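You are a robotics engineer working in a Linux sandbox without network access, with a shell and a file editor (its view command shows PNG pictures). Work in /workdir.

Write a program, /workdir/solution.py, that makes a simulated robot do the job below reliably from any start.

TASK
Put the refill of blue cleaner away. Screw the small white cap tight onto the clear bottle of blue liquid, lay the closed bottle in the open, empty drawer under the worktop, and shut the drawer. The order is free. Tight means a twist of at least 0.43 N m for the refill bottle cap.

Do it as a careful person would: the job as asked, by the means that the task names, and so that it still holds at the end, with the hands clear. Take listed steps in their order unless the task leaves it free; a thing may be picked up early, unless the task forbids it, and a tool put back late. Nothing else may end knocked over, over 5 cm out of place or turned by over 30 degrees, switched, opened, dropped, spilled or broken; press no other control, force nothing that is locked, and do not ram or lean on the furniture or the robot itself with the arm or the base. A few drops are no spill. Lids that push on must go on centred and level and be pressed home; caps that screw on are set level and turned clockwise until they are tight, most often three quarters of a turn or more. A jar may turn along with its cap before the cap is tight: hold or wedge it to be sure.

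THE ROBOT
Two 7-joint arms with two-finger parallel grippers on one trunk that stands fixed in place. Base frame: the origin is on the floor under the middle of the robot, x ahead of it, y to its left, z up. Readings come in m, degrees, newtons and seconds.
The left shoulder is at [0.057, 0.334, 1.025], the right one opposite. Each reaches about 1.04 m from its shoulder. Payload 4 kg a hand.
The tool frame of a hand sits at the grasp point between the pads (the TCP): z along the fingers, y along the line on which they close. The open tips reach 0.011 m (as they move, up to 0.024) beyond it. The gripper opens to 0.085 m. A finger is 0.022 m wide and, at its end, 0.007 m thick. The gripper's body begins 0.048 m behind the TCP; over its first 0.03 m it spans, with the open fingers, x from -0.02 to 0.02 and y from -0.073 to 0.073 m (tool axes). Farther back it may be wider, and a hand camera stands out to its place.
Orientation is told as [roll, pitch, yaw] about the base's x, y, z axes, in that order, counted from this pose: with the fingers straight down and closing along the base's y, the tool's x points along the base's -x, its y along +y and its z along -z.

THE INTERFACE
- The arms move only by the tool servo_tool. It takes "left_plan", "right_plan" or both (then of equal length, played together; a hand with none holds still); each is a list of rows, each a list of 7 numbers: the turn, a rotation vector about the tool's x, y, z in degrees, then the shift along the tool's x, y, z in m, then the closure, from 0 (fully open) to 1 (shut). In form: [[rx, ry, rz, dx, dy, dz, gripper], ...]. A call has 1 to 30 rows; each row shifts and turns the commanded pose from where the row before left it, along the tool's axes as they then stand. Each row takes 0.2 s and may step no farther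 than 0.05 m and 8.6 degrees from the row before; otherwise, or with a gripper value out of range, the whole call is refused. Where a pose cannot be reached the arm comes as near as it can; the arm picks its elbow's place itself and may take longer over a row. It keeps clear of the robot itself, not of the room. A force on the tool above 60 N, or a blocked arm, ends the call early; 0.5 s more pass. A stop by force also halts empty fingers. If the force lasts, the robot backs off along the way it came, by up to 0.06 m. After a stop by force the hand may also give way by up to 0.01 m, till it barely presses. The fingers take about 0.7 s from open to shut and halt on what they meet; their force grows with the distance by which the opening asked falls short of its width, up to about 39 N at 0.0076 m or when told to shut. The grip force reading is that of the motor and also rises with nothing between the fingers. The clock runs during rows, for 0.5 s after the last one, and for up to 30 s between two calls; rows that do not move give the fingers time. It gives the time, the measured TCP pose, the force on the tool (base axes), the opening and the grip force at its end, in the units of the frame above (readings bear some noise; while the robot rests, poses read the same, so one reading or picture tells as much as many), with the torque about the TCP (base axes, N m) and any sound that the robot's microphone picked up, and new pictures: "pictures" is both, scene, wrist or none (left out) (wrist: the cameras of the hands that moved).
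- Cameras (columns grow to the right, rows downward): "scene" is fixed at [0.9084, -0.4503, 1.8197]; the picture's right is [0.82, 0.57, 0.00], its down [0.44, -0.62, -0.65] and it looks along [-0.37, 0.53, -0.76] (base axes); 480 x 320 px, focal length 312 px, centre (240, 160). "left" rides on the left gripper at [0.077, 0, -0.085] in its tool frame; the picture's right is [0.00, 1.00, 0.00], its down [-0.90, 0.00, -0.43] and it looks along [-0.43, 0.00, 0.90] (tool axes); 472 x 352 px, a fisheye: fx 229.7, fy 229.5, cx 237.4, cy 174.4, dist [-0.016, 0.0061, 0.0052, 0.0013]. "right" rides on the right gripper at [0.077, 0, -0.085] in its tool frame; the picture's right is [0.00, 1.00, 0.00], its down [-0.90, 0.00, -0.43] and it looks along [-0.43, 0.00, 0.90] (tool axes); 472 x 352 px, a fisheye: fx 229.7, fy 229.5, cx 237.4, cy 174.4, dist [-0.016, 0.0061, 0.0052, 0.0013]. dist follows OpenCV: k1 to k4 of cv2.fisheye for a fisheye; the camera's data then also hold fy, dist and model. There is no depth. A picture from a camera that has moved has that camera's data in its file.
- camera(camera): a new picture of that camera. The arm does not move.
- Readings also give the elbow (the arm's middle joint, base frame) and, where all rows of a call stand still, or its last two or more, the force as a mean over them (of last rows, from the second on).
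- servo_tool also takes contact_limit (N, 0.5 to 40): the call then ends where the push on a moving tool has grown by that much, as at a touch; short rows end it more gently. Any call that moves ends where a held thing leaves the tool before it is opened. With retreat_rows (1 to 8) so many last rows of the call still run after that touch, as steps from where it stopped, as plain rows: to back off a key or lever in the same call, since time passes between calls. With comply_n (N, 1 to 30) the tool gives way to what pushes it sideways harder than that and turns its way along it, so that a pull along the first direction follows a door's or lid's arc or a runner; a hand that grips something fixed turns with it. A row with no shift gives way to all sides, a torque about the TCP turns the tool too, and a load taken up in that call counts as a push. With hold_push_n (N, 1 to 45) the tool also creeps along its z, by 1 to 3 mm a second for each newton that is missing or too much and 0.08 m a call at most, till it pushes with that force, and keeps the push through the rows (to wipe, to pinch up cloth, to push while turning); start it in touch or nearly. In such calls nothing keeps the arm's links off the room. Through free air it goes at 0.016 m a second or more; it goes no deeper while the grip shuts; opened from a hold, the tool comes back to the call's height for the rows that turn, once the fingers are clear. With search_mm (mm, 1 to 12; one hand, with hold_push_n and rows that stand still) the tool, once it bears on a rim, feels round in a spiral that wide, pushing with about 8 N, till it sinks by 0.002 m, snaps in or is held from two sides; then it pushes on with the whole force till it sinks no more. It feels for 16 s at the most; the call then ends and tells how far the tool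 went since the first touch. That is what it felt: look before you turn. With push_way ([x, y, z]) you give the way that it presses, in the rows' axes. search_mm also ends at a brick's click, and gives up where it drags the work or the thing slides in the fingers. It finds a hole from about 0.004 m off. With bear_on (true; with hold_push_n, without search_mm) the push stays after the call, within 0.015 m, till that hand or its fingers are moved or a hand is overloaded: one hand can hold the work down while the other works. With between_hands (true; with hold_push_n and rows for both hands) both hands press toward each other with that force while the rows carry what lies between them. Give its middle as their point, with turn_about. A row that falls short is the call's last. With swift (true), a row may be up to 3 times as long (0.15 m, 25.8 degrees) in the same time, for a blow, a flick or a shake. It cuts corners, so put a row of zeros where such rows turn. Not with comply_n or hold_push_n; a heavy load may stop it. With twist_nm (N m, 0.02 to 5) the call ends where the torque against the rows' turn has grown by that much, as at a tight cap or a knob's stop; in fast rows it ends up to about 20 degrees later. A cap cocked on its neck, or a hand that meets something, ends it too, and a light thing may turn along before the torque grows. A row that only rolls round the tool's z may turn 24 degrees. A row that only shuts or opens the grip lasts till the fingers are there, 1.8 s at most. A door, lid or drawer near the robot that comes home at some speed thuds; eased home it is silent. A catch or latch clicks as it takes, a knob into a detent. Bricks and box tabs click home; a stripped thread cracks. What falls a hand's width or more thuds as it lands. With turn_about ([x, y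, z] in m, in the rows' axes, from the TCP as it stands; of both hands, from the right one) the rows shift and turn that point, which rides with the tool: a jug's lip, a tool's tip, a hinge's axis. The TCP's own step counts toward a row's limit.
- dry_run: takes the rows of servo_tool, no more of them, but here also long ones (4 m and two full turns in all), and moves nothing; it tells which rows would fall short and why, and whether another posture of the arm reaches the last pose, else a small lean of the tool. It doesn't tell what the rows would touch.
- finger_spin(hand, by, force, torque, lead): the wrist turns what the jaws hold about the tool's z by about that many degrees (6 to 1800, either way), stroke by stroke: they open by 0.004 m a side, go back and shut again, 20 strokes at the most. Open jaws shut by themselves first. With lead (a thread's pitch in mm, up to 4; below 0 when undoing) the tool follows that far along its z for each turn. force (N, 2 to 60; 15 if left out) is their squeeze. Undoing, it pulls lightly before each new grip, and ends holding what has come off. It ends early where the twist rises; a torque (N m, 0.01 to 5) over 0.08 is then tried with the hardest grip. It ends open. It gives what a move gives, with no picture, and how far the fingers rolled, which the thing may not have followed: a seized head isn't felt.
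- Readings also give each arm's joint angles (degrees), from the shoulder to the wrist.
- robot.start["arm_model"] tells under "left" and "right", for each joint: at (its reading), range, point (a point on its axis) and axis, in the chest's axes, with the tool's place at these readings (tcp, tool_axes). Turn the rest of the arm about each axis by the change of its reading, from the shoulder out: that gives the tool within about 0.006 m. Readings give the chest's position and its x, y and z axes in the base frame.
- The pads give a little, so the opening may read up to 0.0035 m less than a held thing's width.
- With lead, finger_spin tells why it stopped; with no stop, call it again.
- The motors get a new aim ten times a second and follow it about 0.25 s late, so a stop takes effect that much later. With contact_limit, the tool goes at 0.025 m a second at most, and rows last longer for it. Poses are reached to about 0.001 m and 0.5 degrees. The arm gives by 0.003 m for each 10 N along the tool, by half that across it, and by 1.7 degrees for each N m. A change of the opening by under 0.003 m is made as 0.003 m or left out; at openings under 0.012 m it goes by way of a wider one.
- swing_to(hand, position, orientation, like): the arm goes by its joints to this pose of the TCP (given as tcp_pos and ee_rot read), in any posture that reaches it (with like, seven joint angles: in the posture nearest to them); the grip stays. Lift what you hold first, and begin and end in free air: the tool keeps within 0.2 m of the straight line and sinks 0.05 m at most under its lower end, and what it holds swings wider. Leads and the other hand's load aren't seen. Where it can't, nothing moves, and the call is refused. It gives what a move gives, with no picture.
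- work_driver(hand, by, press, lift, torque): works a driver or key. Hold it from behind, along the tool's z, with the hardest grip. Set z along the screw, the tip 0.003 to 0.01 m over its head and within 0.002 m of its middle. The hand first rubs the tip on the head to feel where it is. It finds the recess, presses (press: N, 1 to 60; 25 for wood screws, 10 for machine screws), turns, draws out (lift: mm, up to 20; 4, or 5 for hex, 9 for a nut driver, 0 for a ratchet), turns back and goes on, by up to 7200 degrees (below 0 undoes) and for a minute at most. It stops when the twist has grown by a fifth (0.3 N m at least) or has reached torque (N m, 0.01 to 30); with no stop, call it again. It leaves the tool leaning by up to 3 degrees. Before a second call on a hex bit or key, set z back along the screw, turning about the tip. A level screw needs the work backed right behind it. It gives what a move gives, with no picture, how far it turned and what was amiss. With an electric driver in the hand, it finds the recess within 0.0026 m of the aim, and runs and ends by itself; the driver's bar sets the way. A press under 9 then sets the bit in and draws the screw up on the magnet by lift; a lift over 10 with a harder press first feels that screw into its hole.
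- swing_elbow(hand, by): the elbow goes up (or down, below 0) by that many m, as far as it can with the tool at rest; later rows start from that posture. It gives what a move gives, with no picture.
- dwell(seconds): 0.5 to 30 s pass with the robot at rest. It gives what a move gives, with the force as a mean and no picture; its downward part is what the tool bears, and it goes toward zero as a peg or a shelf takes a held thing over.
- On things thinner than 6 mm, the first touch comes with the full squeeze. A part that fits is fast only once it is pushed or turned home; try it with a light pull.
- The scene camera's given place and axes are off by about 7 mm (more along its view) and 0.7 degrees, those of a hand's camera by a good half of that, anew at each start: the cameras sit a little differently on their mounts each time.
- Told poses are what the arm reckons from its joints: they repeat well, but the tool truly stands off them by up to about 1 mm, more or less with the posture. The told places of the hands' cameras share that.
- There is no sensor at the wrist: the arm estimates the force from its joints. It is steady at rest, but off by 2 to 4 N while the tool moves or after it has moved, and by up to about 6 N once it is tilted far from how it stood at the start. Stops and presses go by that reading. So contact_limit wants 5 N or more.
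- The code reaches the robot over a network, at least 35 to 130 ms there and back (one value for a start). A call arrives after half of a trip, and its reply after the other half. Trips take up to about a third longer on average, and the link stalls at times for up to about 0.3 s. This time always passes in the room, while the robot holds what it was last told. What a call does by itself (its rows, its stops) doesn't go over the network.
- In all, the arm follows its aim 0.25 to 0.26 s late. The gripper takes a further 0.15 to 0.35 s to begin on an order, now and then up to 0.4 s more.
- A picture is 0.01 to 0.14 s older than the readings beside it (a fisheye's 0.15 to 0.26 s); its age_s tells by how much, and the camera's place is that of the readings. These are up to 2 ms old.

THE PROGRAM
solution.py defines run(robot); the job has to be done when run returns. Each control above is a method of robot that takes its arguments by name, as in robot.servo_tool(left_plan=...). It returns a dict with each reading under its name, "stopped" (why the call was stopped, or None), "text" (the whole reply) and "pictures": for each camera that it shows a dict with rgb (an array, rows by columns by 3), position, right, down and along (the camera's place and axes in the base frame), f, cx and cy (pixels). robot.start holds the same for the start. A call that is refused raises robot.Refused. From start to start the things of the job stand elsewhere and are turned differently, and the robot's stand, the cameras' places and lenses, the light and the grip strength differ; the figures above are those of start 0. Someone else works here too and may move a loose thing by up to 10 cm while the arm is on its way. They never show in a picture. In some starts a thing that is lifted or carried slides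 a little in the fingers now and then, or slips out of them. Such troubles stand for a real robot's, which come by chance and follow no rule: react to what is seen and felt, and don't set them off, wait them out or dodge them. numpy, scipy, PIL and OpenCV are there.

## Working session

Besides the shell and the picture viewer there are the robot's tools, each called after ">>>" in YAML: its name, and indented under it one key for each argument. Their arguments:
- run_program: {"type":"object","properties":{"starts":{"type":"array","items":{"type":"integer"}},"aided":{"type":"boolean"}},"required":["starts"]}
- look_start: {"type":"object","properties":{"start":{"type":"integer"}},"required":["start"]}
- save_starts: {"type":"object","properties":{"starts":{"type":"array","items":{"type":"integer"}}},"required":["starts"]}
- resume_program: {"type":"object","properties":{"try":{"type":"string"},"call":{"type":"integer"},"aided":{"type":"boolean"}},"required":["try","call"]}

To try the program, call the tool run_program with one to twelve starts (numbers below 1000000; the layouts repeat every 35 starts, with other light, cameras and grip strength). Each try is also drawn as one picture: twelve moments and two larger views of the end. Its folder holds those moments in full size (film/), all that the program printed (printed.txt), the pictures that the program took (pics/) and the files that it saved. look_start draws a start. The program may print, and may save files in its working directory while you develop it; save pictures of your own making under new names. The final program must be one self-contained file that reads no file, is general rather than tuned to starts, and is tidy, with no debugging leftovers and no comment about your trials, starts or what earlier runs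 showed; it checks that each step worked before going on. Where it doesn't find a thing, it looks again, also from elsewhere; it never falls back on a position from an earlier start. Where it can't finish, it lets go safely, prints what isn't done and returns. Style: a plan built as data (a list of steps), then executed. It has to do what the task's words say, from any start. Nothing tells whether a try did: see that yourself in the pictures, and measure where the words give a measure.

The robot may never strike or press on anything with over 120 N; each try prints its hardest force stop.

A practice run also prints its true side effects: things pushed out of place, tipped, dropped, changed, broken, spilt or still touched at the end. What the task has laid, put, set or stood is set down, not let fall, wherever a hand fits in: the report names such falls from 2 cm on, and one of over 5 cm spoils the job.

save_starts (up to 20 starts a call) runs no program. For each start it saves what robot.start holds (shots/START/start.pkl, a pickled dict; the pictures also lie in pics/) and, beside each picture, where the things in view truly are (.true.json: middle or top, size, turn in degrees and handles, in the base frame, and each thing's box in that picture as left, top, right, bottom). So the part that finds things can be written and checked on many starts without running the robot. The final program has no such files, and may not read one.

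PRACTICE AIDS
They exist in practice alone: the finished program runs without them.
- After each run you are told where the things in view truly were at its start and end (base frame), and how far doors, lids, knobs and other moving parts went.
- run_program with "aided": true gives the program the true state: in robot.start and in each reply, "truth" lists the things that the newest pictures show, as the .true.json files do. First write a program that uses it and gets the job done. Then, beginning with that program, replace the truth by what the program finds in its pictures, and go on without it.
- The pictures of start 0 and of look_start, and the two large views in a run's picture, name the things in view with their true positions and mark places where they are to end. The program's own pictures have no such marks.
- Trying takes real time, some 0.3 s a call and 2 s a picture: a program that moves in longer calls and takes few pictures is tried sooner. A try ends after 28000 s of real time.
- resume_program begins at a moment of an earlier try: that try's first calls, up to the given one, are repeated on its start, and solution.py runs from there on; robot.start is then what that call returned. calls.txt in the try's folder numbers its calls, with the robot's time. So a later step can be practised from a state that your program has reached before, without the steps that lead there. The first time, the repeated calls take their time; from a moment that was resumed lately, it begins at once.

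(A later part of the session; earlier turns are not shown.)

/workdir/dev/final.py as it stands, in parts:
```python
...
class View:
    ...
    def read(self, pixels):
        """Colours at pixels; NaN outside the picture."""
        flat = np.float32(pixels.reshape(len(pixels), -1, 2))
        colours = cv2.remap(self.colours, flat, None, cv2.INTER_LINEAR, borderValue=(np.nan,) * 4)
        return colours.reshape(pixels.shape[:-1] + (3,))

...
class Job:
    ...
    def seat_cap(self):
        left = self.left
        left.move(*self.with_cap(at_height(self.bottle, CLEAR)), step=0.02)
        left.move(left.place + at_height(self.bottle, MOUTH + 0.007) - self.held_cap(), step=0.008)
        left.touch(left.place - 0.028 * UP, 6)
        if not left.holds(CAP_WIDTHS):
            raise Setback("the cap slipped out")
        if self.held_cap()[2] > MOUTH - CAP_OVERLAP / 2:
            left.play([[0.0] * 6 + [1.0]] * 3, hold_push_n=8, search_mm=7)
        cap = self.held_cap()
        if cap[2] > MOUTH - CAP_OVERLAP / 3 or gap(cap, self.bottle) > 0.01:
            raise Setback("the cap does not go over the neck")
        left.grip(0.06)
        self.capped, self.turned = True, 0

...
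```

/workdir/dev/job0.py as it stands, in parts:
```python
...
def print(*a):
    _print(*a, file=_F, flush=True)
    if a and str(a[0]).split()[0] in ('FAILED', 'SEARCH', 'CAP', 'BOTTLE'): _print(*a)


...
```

```bash
cd /workdir && cp dev/final.py solution.py && cut -c1-200 runs/047_start25/details.txt | sed -n '/== take_cap/,/== lay_bottle/p'; echo; for d in runs/04[3-5]*; do sed -n '/== seat_cap/,/== tighten/p' $d/details.txt | grep "contact_limit" | cut -c1-190; done
```

```text
== take_cap attempt 0
  #7 27s swing left  [530.0, 159.0, 1220.0] w 85.2 F [1.0, 1.0, -0.0] Tz -0.19 g 0.1 j7 1.0 
FOUND sight_bottle/find_bottle merit 1.64 [936.0, 65.0, 910.0] err [2.7, -1.8, 0.0] tilt 0
  #11 28s servo right  [628.0, -170.0, 1050.0] w 85.2 F [-1.0, 2.0, 1.0] Tz -0.43 g 0.1 j7 0.3 
  #13 30s servo right  [627.0, -169.0, 1050.0] w 85.2 F [-1.0, 2.0, 1.0] Tz -0.36 g 0.0 j7 -0.1 
FOUND take_cap/spot_cap merit 1.28 [675.0, 200.0, 910.0] err [-0.9, 0.3, 0.0] tilt 0
  #14 39s swing left  [674.0, 200.0, 1180.0] w 85.2 F [1.0, 0.0, 0.0] Tz -0.01 g 0.0 j7 148.3 
FOUND take_cap/find_cap merit 0.42 [674.0, 201.0, 910.0] err [-0.7, -0.3, 0.0] tilt 0
FOUND sight_bottle/find_bottle merit 1.88 [936.0, 65.0, 910.0] err [2.7, -1.8, 0.0] tilt 0
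  #18 41s servo left  [675.0, 201.0, 1020.0] w 85.2 F [-0.0, 1.0, -0.0] Tz 0.04 g 0.1 j7 148.4 
FOUND take_cap/find_cap merit 0.58 [674.0, 201.0, 910.0] err [-0.9, -0.5, 0.0] tilt 0
FOUND sight_bottle/find_bottle merit 1.22 [936.0, 65.0, 910.0] err [2.7, -1.8, 0.0] tilt 0
  #22 43s servo left  [674.0, 201.0, 971.0] w 85.2 F [-0.0, 1.0, 1.0] Tz 0.09 g 0.2 j7 147.8 
FOUND take_cap/find_cap merit 0.51 [675.0, 201.0, 910.0] err [0.0, -0.2, 0.0] tilt 0
FOUND sight_bottle/find_bottle merit 1.30 [936.0, 69.0, 910.0] err [5.4, -4.5, 0.0] tilt 0
  #26 45s servo left  [674.0, 200.0, 970.0] w 66.4 F [-1.0, 1.0, 0.0] Tz 0.07 g 0.1 j7 147.9 
  #27 47s servo left {'contact_limit': 8} [675.0, 202.0, 935.0] w 66.4 F [-1.0, -0.0, 0.0] Tz 0.24 g 0.0 j7 147.8 
  #28 49s servo left  [675.0, 202.0, 935.0] w 38.4 F [-1.0, -0.0, 0.0] Tz 0.23 g 36.2 j7 147.8 
  #29 51s servo left  [675.0, 201.0, 1150.0] w 38.4 F [-0.0, 1.0, -1.0] Tz 0.01 g 36.1 j7 148.2 
  #30 54s servo left  [478.0, 370.0, 1181.0] w 38.4 F [-0.0, 1.0, -0.0] Tz 0.02 g 35.6 j7 149.7 
== bring_bottle attempt 0
  #31 55s servo right  [597.0, -87.0, 1051.0] w 85.2 F [0.0, 2.0, 2.0] Tz -0.24 g 0.0 j7 2.4 
FOUND sight_bottle/find_bottle merit 1.28 [938.0, 71.0, 910.0] err [8.0, -4.5, 0.0] tilt 0
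  #34 58s servo right  [810.0, 14.0, 1016.0] w 85.2 F [-0.0, 1.0, 2.0] Tz -0.24 g 0.0 j7 2.1 
FOUND grasp_bottle/fit_bottle merit 0.66 [935.0, 65.0, 910.0] err [2.5, -2.1, 0.0] tilt 0
  #36 59s servo right  [863.0, 32.0, 1018.0] w 85.2 F [-1.0, 2.0, 1.0] Tz -0.3 g 0.0 j7 2.0 
FOUND grasp_bottle/fit_bottle merit 0.65 [935.0, 65.0, 910.0] err [1.5, -2.2, 0.0] tilt 0
  #38 60s servo right  [880.0, 40.0, 1018.0] w 85.2 F [-0.0, 1.0, 0.0] Tz -0.39 g 0.0 j7 2.0 
  #39 62s servo right  [936.0, 66.0, 1016.0] w 85.2 F [-2.0, 0.0, 1.0] Tz -0.15 g 0.0 j7 1.7 
  #40 64s servo right  [936.0, 65.0, 1018.0] w 60.8 F [-1.0, -1.0, 3.0] Tz -0.23 g 30.9 j7 1.9 
  #41 66s servo right  [862.0, 32.0, 1036.0] w 60.8 F [0.0, 2.0, -4.0] Tz -0.55 g 35.0 j7 2.3 
  #42 70s servo right  [608.0, 240.0, 1039.0] w 60.4 F [0.0, 1.0, -2.0] Tz -0.07 g 33.9 j7 7.6 
  #43 73s servo right {'contact_limit': 6} [608.0, 240.0, 1019.0] w 60.4 F [-0.0, 2.0, 2.0] Tz -0.14 g 33.5 j7 7.5 {'stopped': "stopped in row 10 (right hand): the force on the tool changed by as much
  #44 74s servo right  [608.0, 240.0, 1020.0] w 84.8 F [-1.0, 1.0, 3.0] Tz -0.05 g 0.0 j7 7.6 
  #45 76s servo right  [510.0, 139.0, 1016.0] w 84.8 F [1.0, 2.0, 2.0] Tz -0.07 g 0.0 j7 7.5 
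== hold_bottle attempt 0
  #46 77s servo right  [469.0, 96.0, 1051.0] w 84.8 F [1.0, 2.0, 2.0] Tz -0.21 g 0.0 j7 7.1 
FOUND sight_bottle/find_bottle merit 1.65 [609.0, 252.0, 910.0] err [9.6, -8.9, 0.0] tilt 0
  #49 79s servo right  [514.0, 151.0, 1016.0] w 84.8 F [1.0, 2.0, 4.0] Tz -0.13 g 0.0 j7 7.8 
FOUND grasp_bottle/fit_bottle merit 0.76 [608.0, 241.0, 910.0] err [0.4, -2.4, 0.0] tilt 0
  #51 80s servo right  [553.0, 182.0, 1017.0] w 84.8 F [-1.0, 1.0, 2.0] Tz -0.23 g 0.0 j7 7.7 
FOUND grasp_bottle/fit_bottle merit 0.73 [607.0, 241.0, 910.0] err [-0.1, -2.5, 0.0] tilt 0
  #53 82s servo right  [566.0, 198.0, 1017.0] w 84.8 F [-0.0, 0.0, 2.0] Tz -0.05 g 0.1 j7 7.9 
  #54 83s servo right  [608.0, 242.0, 1018.0] w 84.8 F [-1.0, 1.0, 2.0] Tz -0.22 g 0.0 j7 8.1 
  #55 85s servo right  [609.0, 242.0, 1018.0] w 60.0 F [0.0, 2.0, 5.0] Tz -0.26 g 34.8 j7 8.0 
== seat_cap attempt 0
  #56 88s servo left  [608.0, 241.0, 1150.0] w 38.4 F [-1.0, -0.0, -0.0] Tz 0.16 g 35.7 j7 148.4 
FOUND held_cap/fit_cap merit 0.64 [610.0, 243.0, 1122.0] err [1.9, 1.2, -2.8] tilt 0
  #58 89s servo left  [607.0, 241.0, 1137.0] w 38.4 F [-0.0, 0.0, 1.0] Tz 0.11 g 35.9 j7 148.1 
  #59 92s servo left {'contact_limit': 6} [607.0, 241.0, 1118.0] w 38.4 F [-0.0, 1.0, 2.0] Tz 0.11 g 36.1 j7 147.9 {'stopped': "stopped in row 10 (left hand): the force on the tool changed by as much 
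FOUND held_cap/fit_cap merit 0.62 [609.0, 242.0, 1090.0] err [2.0, 0.7, -3.1] tilt 0
FOUND held_cap/fit_cap merit 0.61 [609.0, 242.0, 1090.0] err [2.0, 0.7, -3.1] tilt 0
  #62 94s servo left  [607.0, 241.0, 1118.0] w 60.4 F [-0.0, 1.0, 2.0] Tz 0.08 g 0.0 j7 147.9 
== tighten_cap attempt 0
  #63 94s servo left  [607.0, 241.0, 1118.0] w 60.4 F [-0.0, 1.0, 1.0] Tz 0.1 g 0.1 j7 147.9 
  #64 95s servo left  [609.0, 242.0, 1118.0] w 60.4 F [-0.0, 0.0, 1.0] Tz 0.17 g 0.0 j7 148.0 
  #65 97s servo left  [609.0, 242.0, 1117.0] w 38.4 F [-0.0, 1.0, 2.0] Tz 0.06 g 20.8 j7 148.5 
  #66 98s servo left  [609.0, 242.0, 1117.0] w 60.4 F [0.0, 1.0, 1.0] Tz 0.07 g 0.1 j7 148.5 
  #67 152s finge left {'by': 720} [610.0, 240.0, 1118.0] w 56.8 F [-0.0, 1.0, -0.0] Tz 0.05 g 0.1 j7 53.0 {'stopped': 'the twist at the wrist rose to the torque asked for', 'fingers rolled': 486.0, 's
  #68 154s servo left  [610.0, 240.0, 1118.0] w 60.0 F [-0.0, 1.0, 0.0] Tz 0.08 g 0.1 j7 115.8 
  #69 156s servo left  [610.0, 240.0, 1118.0] w 38.8 F [-0.0, 1.0, 0.0] Tz 0.12 g 35.7 j7 115.7 
  #70 158s servo left {'contact_limit': 8} [610.0, 240.0, 1120.0] w 38.8 F [-0.0, 1.0, -4.0] Tz 0.13 g 35.8 j7 115.5 {'stopped': "stopped in row 5 (left hand): the force on the tool changed by as much
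  #71 158s servo left  [610.0, 240.0, 1119.0] w 38.8 F [1.0, 2.0, -1.0] Tz 0.22 g 35.6 j7 115.3 
  #72 159s servo left  [610.0, 240.0, 1119.0] w 38.8 F [0.0, 0.0, 0.0] Tz 0.91 g 36.3 j7 117.3 
  #73 160s servo left  [610.0, 240.0, 1119.0] w 38.8 F [1.0, 1.0, 0.0] Tz 0.84 g 35.8 j7 120.2 
  #74 161s servo left  [610.0, 240.0, 1119.0] w 38.8 F [0.0, -0.0, 1.0] Tz 1.14 g 36.2 j7 122.5 
  #75 162s servo left  [610.0, 240.0, 1120.0] w 38.8 F [0.0, -0.0, 0.0] Tz 1.63 g 35.8 j7 124.6 
  #76 163s servo left  [610.0, 240.0, 1119.0] w 70.8 F [1.0, 0.0, -1.0] Tz -0.11 g 0.1 j7 126.9 
  #77 164s servo left  [610.0, 240.0, 1149.0] w 70.8 F [-0.0, 1.0, -1.0] Tz -0.06 g 0.0 j7 145.0 
  #78 173s swing left  [480.0, 330.0, 1220.0] w 70.8 F [0.0, 1.0, -0.0] Tz -0.11 g 0.1 j7 0.3 
== lay_bottle attempt 0

  #60 89s servo left {'contact_limit': 6} [599.0, 191.0, 1118.0] w 38.8 F [-1.0, -0.0, -0.0] Tz 0.02 g 40.9 j7 118.3 {'stopped': "stopped in row 9 (left hand): the force on the tool changed 
  #59 84s servo left {'contact_limit': 6} [602.0, 199.0, 1126.0] w 38.8 F [-2.0, -1.0, 0.0] Tz -0.16 g 29.1 j7 129.0 {'stopped': "stopped in row 6 (left hand): the force on the tool changed 
  #59 88s servo left {'contact_limit': 6} [611.0, 247.0, 1118.0] w 38.9 F [-2.0, -1.0, 0.0] Tz 0.02 g 30.5 j7 138.2 {'stopped': "stopped in row 10 (left hand): the force on the tool changed 
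  #60 90s servo left {'contact_limit': 6} [607.0, 245.0, 1127.0] w 38.4 F [-0.0, -1.0, 1.0] Tz -0.09 g 30.3 j7 149.0 {'stopped': "stopped in row 7 (left hand): the force on the tool changed 
  #59 88s servo left {'contact_limit': 6} [596.0, 189.0, 1118.0] w 38.8 F [0.0, -0.0, 1.0] Tz 0.1 g 24.7 j7 158.4 {'stopped': "stopped in row 10 (left hand): the force on the tool changed by
  #60 86s servo left {'contact_limit': 6} [611.0, 246.0, 1118.0] w 38.7 F [1.0, 2.0, 0.0] Tz -0.05 g 29.9 j7 -158.4 {'stopped': "stopped in row 9 (left hand): the force on the tool changed b
  #60 90s servo left {'contact_limit': 6} [596.0, 186.0, 1112.0] w 38.0 F [-0.0, -1.0, -1.0] Tz 0.13 g 30.0 j7 148.6 {'stopped': "stopped in row 10 (left hand): the force on the tool changed
  #59 83s servo left {'contact_limit': 6} [600.0, 191.0, 1127.0] w 38.8 F [-1.0, 1.0, 2.0] Tz 0.02 g 31.4 j7 129.0 {'stopped': "stopped in row 5 (left hand): the force on the tool changed by
  #59 91s servo left {'contact_limit': 6} [609.0, 249.0, 1129.0] w 38.9 F [-1.0, 0.0, -0.0] Tz 0.07 g 29.9 j7 157.4 {'stopped': "stopped in row 6 (left hand): the force on the tool changed b
  #82 120s servo left {'contact_limit': 6} [600.0, 190.0, 1113.0] w 38.5 F [0.0, -1.0, 0.0] Tz 0.07 g 27.5 j7 -158.5 {'stopped': "stopped in row 10 (left hand): the force on the tool changed
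  #60 89s servo left {'contact_limit': 6} [610.0, 253.0, 1117.0] w 38.4 F [0.0, 4.0, 2.0] Tz 0.01 g 32.8 j7 139.4 {'stopped': "stopped in row 10 (left hand): the force on the tool changed by
  #59 84s servo left {'contact_limit': 6} [596.0, 190.0, 1117.0] w 38.8 F [1.0, -0.0, 1.0] Tz 0.01 g 35.8 j7 118.9 {'stopped': "stopped in row 10 (left hand): the force on the tool changed b
  #59 82s servo left {'contact_limit': 6} [605.0, 201.0, 1116.0] w 38.9 F [-1.0, -0.0, 1.0] Tz 0.16 g 29.8 j7 109.8 {'stopped': "stopped in row 9 (left hand): the force on the tool changed b
  #46 64s servo left {'contact_limit': 6} [531.0, 220.0, 1118.0] w 38.9 F [1.0, 0.0, 2.0] Tz 0.16 g 26.9 j7 60.5 {'stopped': "stopped in row 10 (left hand): the force on the tool changed by 
  #59 82s servo left {'contact_limit': 6} [597.0, 184.0, 1113.0] w 38.1 F [1.0, 0.0, -3.0] Tz 0.13 g 24.8 j7 138.1 {'stopped': "stopped in row 7 (left hand): the force on the tool changed by
  #59 86s servo left {'contact_limit': 6} [599.0, 188.0, 1117.0] w 38.9 F [-2.0, -0.0, 2.0] Tz 0.03 g 29.5 j7 159.0 {'stopped': "stopped in row 8 (left hand): the force on the tool changed b
  #59 91s servo left {'contact_limit': 6} [610.0, 247.0, 1117.0] w 38.8 F [1.0, 1.0, -0.0] Tz 0.16 g 30.1 j7 138.1 {'stopped': "stopped in row 9 (left hand): the force on the tool changed by
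  #59 93s servo left {'contact_limit': 6} [600.0, 226.0, 1117.0] w 38.4 F [3.0, -1.0, 0.0] Tz 0.04 g 22.3 j7 158.1 {'stopped': "stopped in row 9 (left hand): the force on the tool changed by
  #59 93s servo left {'contact_limit': 6} [596.0, 192.0, 1109.0] w 38.1 F [-1.0, 0.0, -1.0] Tz -0.03 g 33.1 j7 137.0 {'stopped': "stopped in row 10 (left hand): the force on the tool changed
  #59 89s servo left {'contact_limit': 6} [596.0, 192.0, 1114.0] w 38.7 F [0.0, 0.0, -0.0] Tz 0.09 g 42.4 j7 129.1 {'stopped': "stopped in row 10 (left hand): the force on the tool changed b
  #59 81s servo left {'contact_limit': 6} [601.0, 188.0, 1128.0] w 38.8 F [-0.0, 0.0, 2.0] Tz -0.05 g 44.3 j7 119.7 {'stopped': "stopped in row 6 (left hand): the force on the tool changed b
  #59 87s servo left {'contact_limit': 6} [596.0, 185.0, 1118.0] w 38.9 F [-2.0, 1.0, 0.0] Tz 0.15 g 42.9 j7 137.5 {'stopped': "stopped in row 9 (left hand): the force on the tool changed by
  #59 87s servo left {'contact_limit': 6} [595.0, 188.0, 1116.0] w 38.4 F [-0.0, 0.0, 1.0] Tz -0.06 g 26.6 j7 137.6 {'stopped': "stopped in row 9 (left hand): the force on the tool changed b
  #59 92s servo left {'contact_limit': 6} [596.0, 193.0, 1118.0] w 38.8 F [0.0, 0.0, 1.0] Tz -0.01 g 33.5 j7 158.6 {'stopped': "stopped in row 9 (left hand): the force on the tool changed by
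```

```bash
cd /workdir && for d in runs/04[3-5]*; do if sed -n '/== seat_cap/,/== tighten/p' $d/details.txt | grep -q "contact_limit.* 11\(09\|1[0-4]\).0\]"; then echo $d; sed -n '/== seat_cap/,/== tighten/p' $d/details.txt | cut -c1-330; fi; done
```

```text
runs/043_start252
== seat_cap attempt 0
  #57 86s servo left  [596.0, 186.0, 1150.0] w 38.5 F [-1.0, -3.0, -2.0] Tz -0.01 g 30.8 j7 149.0 
FOUND held_cap/fit_cap merit 0.70 [597.0, 187.0, 1126.0] 
  #59 87s servo left  [596.0, 186.0, 1133.0] w 38.0 F [1.0, -2.0, -0.0] Tz 0.13 g 30.1 j7 148.8 
  #60 90s servo left {'contact_limit': 6} [596.0, 186.0, 1112.0] w 38.0 F [-0.0, -1.0, -1.0] Tz 0.13 g 30.0 j7 148.6 {'stopped': "stopped in row 10 (left hand): the force on the tool changed by as much as was asked; the commanded pose now lies on the row's line, as far along as the tool got"}
FOUND held_cap/fit_cap merit 0.68 [597.0, 187.0, 1092.0] 
FOUND held_cap/fit_cap merit 0.70 [597.0, 187.0, 1091.0] 
  #63 91s servo left  [596.0, 186.0, 1112.0] w 60.5 F [-1.0, -2.0, 0.0] Tz 0.08 g 0.1 j7 148.5 
== tighten_cap attempt 0
runs/043_start285
== seat_cap attempt 0
  #79 116s servo left  [600.0, 192.0, 1150.0] w 38.5 F [1.0, -3.0, -0.0] Tz 0.2 g 28.6 j7 -158.7 
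FOUND held_cap/fit_cap merit 0.73 [599.0, 193.0, 1129.0] 
  #81 118s servo left  [601.0, 191.0, 1131.0] w 38.5 F [1.0, -1.0, 1.0] Tz 0.07 g 27.6 j7 -158.7 
  #82 120s servo left {'contact_limit': 6} [600.0, 190.0, 1113.0] w 38.5 F [0.0, -1.0, 0.0] Tz 0.07 g 27.5 j7 -158.5 {'stopped': "stopped in row 10 (left hand): the force on the tool changed by as much as was asked; the commanded pose now lies on the row's line, as far along as the tool got"}
FOUND held_cap/fit_cap merit 0.73 [599.0, 191.0, 1092.0] 
FOUND held_cap/fit_cap merit 0.73 [599.0, 191.0, 1092.0] 
  #85 122s servo left  [601.0, 191.0, 1113.0] w 60.5 F [0.0, 1.0, -0.0] Tz -0.08 g 0.1 j7 -158.5 
== tighten_cap attempt 0
runs/044_start259
== seat_cap attempt 0
  #56 79s servo left  [597.0, 184.0, 1150.0] w 38.1 F [1.0, 1.0, 1.0] Tz 0.0 g 25.2 j7 138.6 
FOUND held_cap/fit_cap merit 0.64 [596.0, 183.0, 1130.0] 
  #58 81s servo left  [597.0, 185.0, 1129.0] w 38.1 F [1.0, 2.0, 0.0] Tz -0.02 g 25.3 j7 138.4 
  #59 82s servo left {'contact_limit': 6} [597.0, 184.0, 1113.0] w 38.1 F [1.0, 0.0, -3.0] Tz 0.13 g 24.8 j7 138.1 {'stopped': "stopped in row 7 (left hand): the force on the tool changed by as much as was asked; the commanded pose now lies on the row's line, as far along as the tool got"}
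FOUND held_cap/fit_cap merit 0.68 [599.0, 185.0, 1091.0] 
FOUND held_cap/fit_cap merit 0.66 [599.0, 186.0, 1094.0] 
  #62 84s servo left  [597.0, 185.0, 1115.0] w 60.5 F [1.0, 1.0, 0.0] Tz 0.01 g 0.2 j7 138.2 
== tighten_cap attempt 0
runs/044_start263
== seat_cap attempt 0
  #56 89s servo left  [596.0, 193.0, 1150.0] w 38.1 F [-1.0, 2.0, -0.0] Tz 0.07 g 34.1 j7 137.8 
FOUND held_cap/fit_cap merit 0.61 [598.0, 194.0, 1132.0] 
  #58 90s servo left  [596.0, 192.0, 1127.0] w 38.1 F [1.0, 0.0, 0.0] Tz -0.2 g 34.1 j7 137.4 
  #59 93s servo left {'contact_limit': 6} [596.0, 192.0, 1109.0] w 38.1 F [-1.0, 0.0, -1.0] Tz -0.03 g 33.1 j7 137.0 {'stopped': "stopped in row 10 (left hand): the force on the tool changed by as much as was asked; the commanded pose now lies on the row's line, as far along as the tool got"}
FOUND held_cap/fit_cap merit 0.63 [597.0, 192.0, 1092.0] 
FOUND held_cap/fit_cap merit 0.63 [597.0, 192.0, 1091.0] 
  #62 95s servo left  [596.0, 192.0, 1109.0] w 59.8 F [-2.0, 0.0, -0.0] Tz -0.03 g 0.1 j7 137.0 
== tighten_cap attempt 0
runs/044_start264
== seat_cap attempt 0
  #56 85s servo left  [597.0, 191.0, 1149.0] w 38.7 F [-0.0, 0.0, -2.0] Tz 0.13 g 42.4 j7 129.4 
FOUND held_cap/fit_cap merit 0.70 [599.0, 192.0, 1126.0] 
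  #58 86s servo left  [597.0, 191.0, 1133.0] w 38.7 F [0.0, 0.0, 0.0] Tz 0.14 g 43.1 j7 129.2 
  #59 89s servo left {'contact_limit': 6} [596.0, 192.0, 1114.0] w 38.7 F [0.0, 0.0, -0.0] Tz 0.09 g 42.4 j7 129.1 {'stopped': "stopped in row 10 (left hand): the force on the tool changed by as much as was asked; the commanded pose now lies on the row's line, as far along as the tool got"}
FOUND held_cap/fit_cap merit 0.70 [598.0, 193.0, 1091.0] 
FOUND held_cap/fit_cap merit 0.70 [598.0, 192.0, 1091.0] 
  #62 91s servo left  [597.0, 191.0, 1114.0] w 60.8 F [0.0, 1.0, -2.0] Tz 0.1 g 0.1 j7 129.0 
== tighten_cap attempt 0
```

```bash
cd /workdir && python - <<'E'
import glob,re
for d in sorted(glob.glob('runs/0[34]*')):
    try: t=open(d+'/details.txt').read()
    except: continue
    if int(d[5:8])<37: continue
    for seg in re.findall(r'== seat_cap.*?(?=\n==)',t,re.S):
        L=seg.split('\n')
        try:
            caps=[float(re.search(r'\[[-\d.]+, [-\d.]+, ([\d.]+)\]',l).group(1)) for l in L if 'FOUND held_cap' in l]
            zs=[float(re.search(r'\[[-\d.]+, [-\d.]+, ([\d.]+)\] w',l).group(1)) for l in L if 'servo left' in l]
            row=re.search(r'stopped in row (\d+)',seg)
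            g=re.search(r' g ([\d.]+)',seg).group(1)
            print(d[5:],'before',zs[0]-caps[0],'after',zs[2]-caps[1] if len(caps)>1 else None,'start',zs[1],'end',zs[2],'row',row and row.group(1),'grip',g,'search' if 'search' in seg else '', 'SETBACK' if 'SETBACK' in seg else '')
        except Exception as e: print(d,'?',e)
E
```

```text
037_start146 before 29.0 after 28.0 start 1138.0 end 1118.0 row 10 grip 39.3  
037_start183 before 27.0 after None start 1144.0 end 1144.0 row None grip 29.4  SETBACK
037_start189 before 28.0 after 27.0 start 1136.0 end 1128.0 row 7 grip 33.5 search 
037_start189 before 20.0 after 20.0 start 1129.0 end 1112.0 row 9 grip 35.1  
039_start210 before 27.0 after 27.0 start 1136.0 end 1118.0 row 9 grip 31.3  
039_start211 before 27.0 after 27.0 start 1136.0 end 1118.0 row 9 grip 35.9  
039_start212 before 26.0 after 26.0 start 1135.0 end 1118.0 row 9 grip 40.6  
039_start213 before 26.0 after 27.0 start 1135.0 end 1118.0 row 9 grip 41.7  
039_start214 before 24.0 after 25.0 start 1132.0 end 1127.0 row 5 grip 36.2 search 
039_start216 before 27.0 after 25.0 start 1134.0 end 1118.0 row 9 grip 33.3  
039_start217 before 24.0 after 28.0 start 1134.0 end 1118.0 row 9 grip 26.3  
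039_start218 before 25.0 after 25.0 start 1135.0 end 1117.0 row 9 grip 30.9  
039_start219 before 28.0 after 28.0 start 1138.0 end 1119.0 row 10 grip 25.9  
039_start250 before 27.0 after 26.0 start 1136.0 end 1117.0 row 9 grip 34.3  
040_start220 before 26.0 after 26.0 start 1136.0 end 1118.0 row 10 grip 40.8  
040_start221 before 23.0 after 22.0 start 1133.0 end 1113.0 row 10 grip 29.9  
040_start222 before 25.0 after 25.0 start 1134.0 end 1116.0 row 10 grip 43.9  
040_start223 before 29.0 after 27.0 start 1137.0 end 1118.0 row 10 grip 30.3  
040_start224 before 27.0 after 27.0 start 1136.0 end 1118.0 row 8 grip 41.9  
040_start225 before 26.0 after 26.0 start 1136.0 end 1118.0 row 9 grip 33.7  
040_start226 before 26.0 after 26.0 start 1136.0 end 1117.0 row 10 grip 28.7  
040_start227 before 26.0 after 26.0 start 1136.0 end 1118.0 row 10 grip 31.5  
040_start228 before 24.0 after 22.0 start 1133.0 end 1113.0 row 10 grip 26.1  
040_start229 before 27.0 after 27.0 start 1136.0 end 1118.0 row 9 grip 31.2  
041_start217 before 28.0 after 28.0 start 1137.0 end 1118.0 row 10 grip 26.4  
041_start221 before 22.0 after 21.0 start 1131.0 end 1112.0 row 10 grip 30.3  
041_start226 before 27.0 after 27.0 start 1136.0 end 1118.0 row 9 grip 29.2  
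042_start213 before 23.0 after 24.0 start 1132.0 end 1115.0 row 7 grip 40.9  
042_start222 before 22.0 after 21.0 start 1131.0 end 1113.0 row 9 grip 43.7  
042_start224 before 28.0 after 27.0 start 1137.0 end 1118.0 row 9 grip 42.4  
043_start245 before 26.0 after 26.0 start 1136.0 end 1118.0 row 9 grip 40.2  
043_start246 before 24.0 after 25.0 start 1134.0 end 1126.0 row 6 grip 29.1 search 
043_start247 before 27.0 after 27.0 start 1135.0 end 1118.0 row 10 grip 30.7  
043_start248 before 26.0 after 25.0 start 1136.0 end 1127.0 row 7 grip 30.8 search 
043_start249 before 27.0 after 25.0 start 1136.0 end 1118.0 row 10 grip 24.9  
043_start251 before 23.0 after 27.0 start 1134.0 end 1118.0 row 9 grip 29.8  
043_start252 before 24.0 after 20.0 start 1133.0 end 1112.0 row 10 grip 30.8  
043_start253 before 23.0 after 26.0 start 1132.0 end 1127.0 row 5 grip 32.7 search 
043_start254 before 27.0 after 27.0 start 1136.0 end 1129.0 row 6 grip 29.5 search 
043_start285 before 21.0 after 21.0 start 1131.0 end 1113.0 row 10 grip 28.6  
044_start255 before 26.0 after 27.0 start 1136.0 end 1117.0 row 10 grip 33.5  
044_start256 before 27.0 after 27.0 start 1137.0 end 1117.0 row 10 grip 35.5  
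044_start257 before 24.0 after 23.0 start 1133.0 end 1116.0 row 9 grip 29.9  
044_start258 before 28.0 after 28.0 start 1138.0 end 1118.0 row 10 grip 26.9  
044_start259 before 20.0 after 22.0 start 1129.0 end 1113.0 row 7 grip 25.2  
044_start260 before 24.0 after 24.0 start 1133.0 end 1117.0 row 8 grip 29.7  
044_start261 before 25.0 after 26.0 start 1135.0 end 1117.0 row 9 grip 29.4  
044_start262 before 24.0 after 24.0 start 1133.0 end 1117.0 row 9 grip 22.4  
044_start263 before 18.0 after 17.0 start 1127.0 end 1109.0 row 10 grip 34.1  
044_start264 before 23.0 after 23.0 start 1133.0 end 1114.0 row 10 grip 42.4  
045_start222 before 27.0 after 28.0 start 1135.0 end 1128.0 row 6 grip 44.1 search 
045_start224 before 27.0 after 26.0 start 1136.0 end 1118.0 row 9 grip 42.7  
045_start228 before 24.0 after 24.0 start 1134.0 end 1116.0 row 9 grip 26.5  
045_start263 before 27.0 after 27.0 start 1137.0 end 1118.0 row 9 grip 33.6  
047_start25 before 28.0 after 28.0 start 1137.0 end 1118.0 row 10 grip 35.7  
```

```bash
cd /workdir && cp dev/final.py dev/final_v3.py && sed -i 's/left.touch(left.place - 0.028 \* UP, 6)/left.touch(left.place - 0.038 * UP, 6)/' dev/final.py && diff dev/final_v3.py dev/final.py; cp dev/final.py solution.py
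```

```text
651c651
<         left.touch(left.place - 0.028 * UP, 6)
---
>         left.touch(left.place - 0.038 * UP, 6)
```

>>> run_program:
  starts: [30,31,32,33,34,55,60,62,401,512,777,903]

```text
start 30: the program ran to its end; ended at 258 s after 123 calls; force stops 0; side effects: none; picture: runs/048_start30/film.png
truly, at the start (base frame, m): refill bottle middle [0.939, 0.044, 1.006], turned 88.0 degrees; second sink unit drawer inside top [0.74, -0.116, 0.622], turned -45.0 degrees; second sink unit drawer middle [0.694, -0.162, 0.643], slid to 0.4 (shut 0.0, open 0.475); tea mug middle [0.571, 0.387, 0.957], turned -125.0 degrees; refill bottle cap middle [0.673, 0.204, 0.918], turned 45.0 degrees
truly, at the end (base frame, m): refill bottle middle [0.951, 0.111, 0.658], turned 135.0 degrees; second sink unit drawer middle [0.976, 0.121, 0.643], slid to -0.0 (shut 0.0, open 0.475); tea mug middle [0.571, 0.387, 0.957], turned -125.0 degrees; soap pump middle [0.649, 0.551, 1.045], slid to -0.0 (shut 0.0, open 0.013); nail brush middle [0.777, 0.38, 0.927], turned 25.0 degrees
truly, parts that move: second sink unit drawer slides from 0 (shut) to 475 (open) mm: 400 at the start, -0 to 400 on the way, -0 at the end; soap pump slides from 0 (shut) to 13 (open) mm: -0 at the start, -0 to -0 on the way, -0 at the end; top sink unit drawer slides from 0 (shut) to 475 (open) mm: 0 at the start, 0 to 0 on the way, 0 at the end; third sink unit drawer slides from 0 (shut) to 475 (open) mm: 0 at the start, 0 to 0 on the way, 0 at the end
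The bottle is capped and lies in the shut drawer.

start 31: the program ran to its end; ended at 242 s after 118 calls; force stops 0; side effects: none; picture: runs/048_start31/film.png
truly, at the start (base frame, m): refill bottle middle [0.893, -0.042, 1.006], turned 174.0 degrees; second sink unit drawer inside top [0.669, -0.116, 0.622], turned -45.0 degrees; second sink unit drawer middle [0.623, -0.162, 0.643], slid to 0.4 (shut 0.0, open 0.475); refill bottle cap middle [0.612, 0.16, 0.918], turned 45.0 degrees; tea mug middle [0.501, 0.387, 0.957], turned -125.0 degrees
truly, at the end (base frame, m): refill bottle middle [0.898, 0.131, 0.658], turned 136.0 degrees; second sink unit drawer middle [0.906, 0.121, 0.643], slid to -0.0 (shut 0.0, open 0.475); tea mug middle [0.501, 0.387, 0.957], turned -125.0 degrees; soap pump middle [0.578, 0.551, 1.045], slid to -0.0 (shut 0.0, open 0.013); nail brush middle [0.717, 0.335, 0.927], turned 25.0 degrees
truly, parts that move: second sink unit drawer slides from 0 (shut) to 475 (open) mm: 400 at the start, -0 to 400 on the way, -0 at the end; soap pump slides from 0 (shut) to 13 (open) mm: -0 at the start, -0 to -0 on the way, -0 at the end; top sink unit drawer slides from 0 (shut) to 475 (open) mm: 0 at the start, 0 to 0 on the way, 0 at the end
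The bottle is capped and lies in the shut drawer.

start 32: the program ran to its end; ended at 248 s after 123 calls; force stops 0; side effects: none; picture: runs/048_start32/film.png
truly, at the start (base frame, m): refill bottle middle [0.908, 0.015, 1.006], turned -122.0 degrees; second sink unit drawer inside top [0.669, -0.116, 0.622], turned -45.0 degrees; second sink unit drawer middle [0.623, -0.162, 0.643], slid to 0.4 (shut 0.0, open 0.475); refill bottle cap middle [0.659, 0.147, 0.918], turned 45.0 degrees; tea mug middle [0.501, 0.387, 0.957], turned -125.0 degrees
truly, at the end (base frame, m): refill bottle middle [0.888, 0.11, 0.658], turned -45.0 degrees; second sink unit drawer middle [0.906, 0.121, 0.643], slid to -0.0 (shut 0.0, open 0.475); tea mug middle [0.501, 0.387, 0.957], turned -125.0 degrees; soap pump middle [0.578, 0.551, 1.045], slid to -0.0 (shut 0.0, open 0.013); nail brush middle [0.764, 0.322, 0.927], turned 25.0 degrees
truly, parts that move: second sink unit drawer slides from 0 (shut) to 475 (open) mm: 400 at the start, -0 to 400 on the way, -0 at the end; soap pump slides from 0 (shut) to 13 (open) mm: -0 at the start, -0 to -0 on the way, -0 at the end; top sink unit drawer slides from 0 (shut) to 475 (open) mm: 0 at the start, 0 to 0 on the way, 0 at the end; third sink unit drawer slides from 0 (shut) to 475 (open) mm: 0 at the start, 0 to 0 on the way, 0 at the end
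The bottle is capped and lies in the shut drawer.

start 33: the program ran to its end; ended at 234 s after 112 calls; force stops 0; side effects: none; picture: runs/048_start33/film.png
truly, at the start (base frame, m): refill bottle middle [0.823, 0.056, 1.006], turned -152.0 degrees; second sink unit drawer inside top [0.669, -0.116, 0.622], turned -45.0 degrees; second sink unit drawer middle [0.623, -0.162, 0.643], slid to 0.4 (shut 0.0, open 0.475); refill bottle cap middle [0.61, 0.196, 0.918], turned 45.0 degrees; tea mug middle [0.501, 0.387, 0.957], turned -125.0 degrees
truly, at the end (base frame, m): refill bottle middle [0.88, 0.114, 0.658], turned 136.0 degrees; second sink unit drawer middle [0.906, 0.121, 0.643], slid to -0.0 (shut 0.0, open 0.475); tea mug middle [0.501, 0.387, 0.957], turned -125.0 degrees; soap pump middle [0.578, 0.551, 1.045], slid to -0.0 (shut 0.0, open 0.013); nail brush middle [0.715, 0.371, 0.927], turned 25.0 degrees
truly, parts that move: second sink unit drawer slides from 0 (shut) to 475 (open) mm: 400 at the start, -0 to 400 on the way, -0 at the end; soap pump slides from 0 (shut) to 13 (open) mm: -0 at the start, -0 to -0 on the way, -0 at the end; top sink unit drawer slides from 0 (shut) to 475 (open) mm: 0 at the start, 0 to 0 on the way, 0 at the end; third sink unit drawer slides from 0 (shut) to 475 (open) mm: 0 at the start, 0 to 0 on the way, 0 at the end
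The bottle is capped and lies in the shut drawer.

start 34: the program ran to its end; ended at 219 s after 109 calls; force stops 0; side effects: none; picture: runs/048_start34/film.png
truly, at the start (base frame, m): refill bottle middle [0.547, 0.268, 1.006], turned -16.0 degrees; second sink unit drawer inside top [0.669, -0.116, 0.622], turned -45.0 degrees; second sink unit drawer middle [0.623, -0.162, 0.643], slid to 0.4 (shut 0.0, open 0.475); refill bottle cap middle [0.599, 0.146, 0.918], turned 45.0 degrees; tea mug middle [0.501, 0.387, 0.957], turned -125.0 degrees
truly, at the end (base frame, m): refill bottle middle [0.887, 0.1, 0.658], turned -46.0 degrees; second sink unit drawer middle [0.906, 0.121, 0.643], slid to -0.0 (shut 0.0, open 0.475); tea mug middle [0.501, 0.387, 0.957], turned -125.0 degrees; soap pump middle [0.578, 0.551, 1.045], slid to -0.0 (shut 0.0, open 0.013); nail brush middle [0.704, 0.322, 0.927], turned 25.0 degrees
truly, parts that move: second sink unit drawer slides from 0 (shut) to 475 (open) mm: 400 at the start, -0 to 400 on the way, -0 at the end; soap pump slides from 0 (shut) to 13 (open) mm: -0 at the start, -0 to -0 on the way, -0 at the end; top sink unit drawer slides from 0 (shut) to 475 (open) mm: 0 at the start, 0 to 0 on the way, 0 at the end; third sink unit drawer slides from 0 (shut) to 475 (open) mm: 0 at the start, 0 to 0 on the way, 0 at the end
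The bottle is capped and lies in the shut drawer.

start 55: the program ran to its end; ended at 235 s after 117 calls; force stops 0; side effects: none; picture: runs/048_start55/film.png
truly, at the start (base frame, m): refill bottle middle [0.747, 0.069, 1.006], turned 15.0 degrees; second sink unit drawer inside top [0.669, -0.045, 0.622], turned -45.0 degrees; second sink unit drawer middle [0.623, -0.091, 0.643], slid to 0.4 (shut 0.0, open 0.475); refill bottle cap middle [0.604, 0.222, 0.918], turned 45.0 degrees
truly, at the end (base frame, m): refill bottle middle [0.895, 0.182, 0.658], turned -45.0 degrees; second sink unit drawer middle [0.906, 0.191, 0.643], slid to -0.0 (shut 0.0, open 0.475); tea mug middle [0.501, 0.458, 0.957], turned -125.0 degrees; soap pump middle [0.578, 0.621, 1.045], slid to -0.0 (shut 0.0, open 0.013); nail brush middle [0.709, 0.397, 0.927], turned 25.0 degrees
truly, parts that move: second sink unit drawer slides from 0 (shut) to 475 (open) mm: 400 at the start, -0 to 400 on the way, -0 at the end; soap pump slides from 0 (shut) to 13 (open) mm: -0 at the start, -0 to -0 on the way, -0 at the end; top sink unit drawer slides from 0 (shut) to 475 (open) mm: 0 at the start, 0 to 0 on the way, 0 at the end; third sink unit drawer slides from 0 (shut) to 475 (open) mm: 0 at the start, 0 to 0 on the way, 0 at the end
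The bottle is capped and lies in the shut drawer.

start 60: the program ran to its end; ended at 243 s after 116 calls; force stops 0; side effects: none; picture: runs/048_start60/film.png
truly, at the start (base frame, m): refill bottle middle [0.935, 0.062, 1.006], turned 20.0 degrees; second sink unit drawer inside top [0.74, -0.116, 0.622], turned -45.0 degrees; second sink unit drawer middle [0.694, -0.162, 0.643], slid to 0.4 (shut 0.0, open 0.475); refill bottle cap middle [0.675, 0.201, 0.918], turned 45.0 degrees; tea mug middle [0.571, 0.387, 0.957], turned -125.0 degrees
truly, at the end (base frame, m): refill bottle middle [0.95, 0.122, 0.658], turned -44.0 degrees; second sink unit drawer middle [0.976, 0.121, 0.643], slid to -0.0 (shut 0.0, open 0.475); tea mug middle [0.571, 0.387, 0.957], turned -125.0 degrees; soap pump middle [0.649, 0.551, 1.045], slid to -0.0 (shut 0.0, open 0.013); nail brush middle [0.78, 0.377, 0.927], turned 25.0 degrees
truly, parts that move: second sink unit drawer slides from 0 (shut) to 475 (open) mm: 400 at the start, -0 to 400 on the way, -0 at the end; soap pump slides from 0 (shut) to 13 (open) mm: -0 at the start, -0 to -0 on the way, -0 at the end; top sink unit drawer slides from 0 (shut) to 475 (open) mm: 0 at the start, 0 to 0 on the way, 0 at the end
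The bottle is capped and lies in the shut drawer.

start 62: the program ran to its end; ended at 222 s after 111 calls; force stops 0; side effects: none; picture: runs/048_start62/film.png
truly, at the start (base frame, m): refill bottle middle [0.735, 0.107, 1.006], turned 6.0 degrees; second sink unit drawer inside top [0.669, -0.045, 0.622], turned -45.0 degrees; second sink unit drawer middle [0.623, -0.091, 0.643], slid to 0.4 (shut 0.0, open 0.475); tea mug middle [0.501, 0.458, 0.957], turned -125.0 degrees
truly, at the end (base frame, m): refill bottle middle [0.889, 0.192, 0.658], turned -44.0 degrees; second sink unit drawer middle [0.906, 0.191, 0.643], slid to -0.0 (shut 0.0, open 0.475); tea mug middle [0.501, 0.458, 0.957], turned -125.0 degrees; soap pump middle [0.578, 0.621, 1.045], slid to -0.0 (shut 0.0, open 0.013); nail brush middle [0.78, 0.377, 0.927], turned 25.0 degrees
truly, parts that move: second sink unit drawer slides from 0 (shut) to 475 (open) mm: 400 at the start, -0 to 400 on the way, -0 at the end; top sink unit drawer slides from 0 (shut) to 475 (open) mm: 0 at the start, 0 to 0 on the way, 0 at the end; soap pump slides from 0 (shut) to 13 (open) mm: -0 at the start, -0 to -0 on the way, -0 at the end; third sink unit drawer slides from 0 (shut) to 475 (open) mm: 0 at the start, 0 to 0 on the way, 0 at the end
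The bottle is capped and lies in the shut drawer.

start 401: the program ran to its end; ended at 236 s after 114 calls; force stops 0; side effects: none; picture: runs/048_start401/film.png
truly, at the start (base frame, m): refill bottle middle [0.856, 0.088, 1.006], turned 142.0 degrees; second sink unit drawer inside top [0.74, -0.116, 0.622], turned -45.0 degrees; second sink unit drawer middle [0.694, -0.162, 0.643], slid to 0.4 (shut 0.0, open 0.475)
truly, at the end (base frame, m): refill bottle middle [0.945, 0.102, 0.658], turned 135.0 degrees; second sink unit drawer middle [0.976, 0.121, 0.643], slid to -0.0 (shut 0.0, open 0.475); tea mug middle [0.571, 0.387, 0.957], turned -125.0 degrees; soap pump middle [0.649, 0.551, 1.045], slid to -0.0 (shut 0.0, open 0.013); nail brush middle [0.776, 0.38, 0.927], turned 25.0 degrees
truly, parts that move: second sink unit drawer slides from 0 (shut) to 475 (open) mm: 400 at the start, -0 to 400 on the way, -0 at the end; soap pump slides from 0 (shut) to 13 (open) mm: -0 at the start, -0 to -0 on the way, -0 at the end; top sink unit drawer slides from 0 (shut) to 475 (open) mm: 0 at the start, 0 to 0 on the way, 0 at the end; third sink unit drawer slides from 0 (shut) to 475 (open) mm: 0 at the start, 0 to 0 on the way, 0 at the end
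The bottle is capped and lies in the shut drawer.

start 512: the program ran to its end; ended at 230 s after 113 calls; force stops 0; side effects: none; picture: runs/048_start512/film.png
truly, at the start (base frame, m): refill bottle middle [0.771, 0.114, 1.006], turned -46.0 degrees; second sink unit drawer inside top [0.598, -0.045, 0.622], turned -45.0 degrees; second sink unit drawer middle [0.552, -0.091, 0.643], slid to 0.4 (shut 0.0, open 0.475); refill bottle cap middle [0.535, 0.271, 0.918], turned 45.0 degrees; tea mug middle [0.43, 0.458, 0.957], turned -125.0 degrees
truly, at the end (base frame, m): refill bottle middle [0.83, 0.184, 0.658], turned -45.0 degrees; second sink unit drawer middle [0.835, 0.191, 0.643], slid to -0.0 (shut 0.0, open 0.475); tea mug middle [0.43, 0.458, 0.957], turned -125.0 degrees; soap pump middle [0.507, 0.621, 1.045], slid to -0.0 (shut 0.0, open 0.013); nail brush middle [0.639, 0.447, 0.927], turned 25.0 degrees
truly, parts that move: second sink unit drawer slides from 0 (shut) to 475 (open) mm: 400 at the start, -0 to 400 on the way, -0 at the end; top sink unit drawer slides from 0 (shut) to 475 (open) mm: 0 at the start, 0 to 0 on the way, 0 at the end; soap pump slides from 0 (shut) to 13 (open) mm: -0 at the start, -0 to -0 on the way, -0 at the end
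The bottle is capped and lies in the shut drawer.

start 777: the program ran to its end; ended at 235 s after 124 calls; force stops 0; side effects: none; picture: runs/048_start777/film.png
truly, at the start (base frame, m): refill bottle middle [0.699, 0.234, 1.006], turned -51.0 degrees; second sink unit drawer inside top [0.634, -0.081, 0.622], turned -45.0 degrees; second sink unit drawer middle [0.588, -0.127, 0.643], slid to 0.4 (shut 0.0, open 0.475); tea mug middle [0.465, 0.423, 0.957], turned -125.0 degrees; refill bottle cap middle [0.639, 0.167, 0.918], turned 45.0 degrees
truly, at the end (base frame, m): refill bottle middle [0.859, 0.152, 0.658], turned -45.0 degrees; second sink unit drawer middle [0.87, 0.156, 0.643], slid to -0.0 (shut 0.0, open 0.475); tea mug middle [0.465, 0.423, 0.957], turned -125.0 degrees; soap pump middle [0.543, 0.586, 1.045], slid to -0.0 (shut 0.0, open 0.013); nail brush middle [0.744, 0.342, 0.927], turned 25.0 degrees
truly, parts that move: second sink unit drawer slides from 0 (shut) to 475 (open) mm: 400 at the start, -0 to 400 on the way, -0 at the end; soap pump slides from 0 (shut) to 13 (open) mm: -0 at the start, -0 to -0 on the way, -0 at the end; top sink unit drawer slides from 0 (shut) to 475 (open) mm: 0 at the start, 0 to 0 on the way, 0 at the end; third sink unit drawer slides from 0 (shut) to 475 (open) mm: 0 at the start, 0 to 0 on the way, 0 at the end
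The bottle is capped and lies in the shut drawer.

start 903: the program ran to its end; ended at 238 s after 119 calls; force stops 0; side effects: none; picture: runs/048_start903/film.png
truly, at the start (base frame, m): refill bottle middle [0.832, 0.075, 1.006], turned -156.0 degrees; second sink unit drawer inside top [0.634, -0.081, 0.622], turned -45.0 degrees; second sink unit drawer middle [0.588, -0.127, 0.643], slid to 0.4 (shut 0.0, open 0.475); tea mug middle [0.465, 0.423, 0.957], turned -125.0 degrees; refill bottle cap middle [0.623, 0.183, 0.918], turned 45.0 degrees
truly, at the end (base frame, m): refill bottle middle [0.861, 0.14, 0.658], turned -47.0 degrees; second sink unit drawer middle [0.87, 0.156, 0.643], slid to -0.0 (shut 0.0, open 0.475); tea mug middle [0.465, 0.423, 0.957], turned -125.0 degrees; soap pump middle [0.543, 0.586, 1.045], slid to -0.0 (shut 0.0, open 0.013); nail brush middle [0.728, 0.358, 0.927], turned 25.0 degrees
truly, parts that move: second sink unit drawer slides from 0 (shut) to 475 (open) mm: 400 at the start, -0 to 400 on the way, -0 at the end; soap pump slides from 0 (shut) to 13 (open) mm: -0 at the start, -0 to -0 on the way, -0 at the end; top sink unit drawer slides from 0 (shut) to 475 (open) mm: 0 at the start, 0 to 0 on the way, 0 at the end; third sink unit drawer slides from 0 (shut) to 475 (open) mm: 0 at the start, 0 to 0 on the way, 0 at the end
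The bottle is capped and lies in the shut drawer.
```

```bash
cd /workdir && cat > dev/ends.py <<'E'
import sys,glob,cv2,numpy as np
ims=[]
for d in sorted(glob.glob(sys.argv[1])):
    r=sorted(glob.glob(d+'/pics/*_right.png'))
    a=cv2.imread(r[-1]); b=cv2.imread(r[-2])
    b=b[0:176,150:326]; b=cv2.resize(b,(176,176))
    a=cv2.resize(a,(236,176))
    im=np.hstack([b,a]); cv2.putText(im,d.split('start')[1],(3,14),0,0.55,(0,255,255),2); ims.append(im)
while len(ims)%4: ims.append(ims[0]*0)
cv2.imwrite('dev/m1.png',np.vstack([np.hstack(ims[i:i+4]) for i in range(0,len(ims),4)]))
E
python dev/ends.py 'runs/04[68]*'
```

```text
(no output)
```

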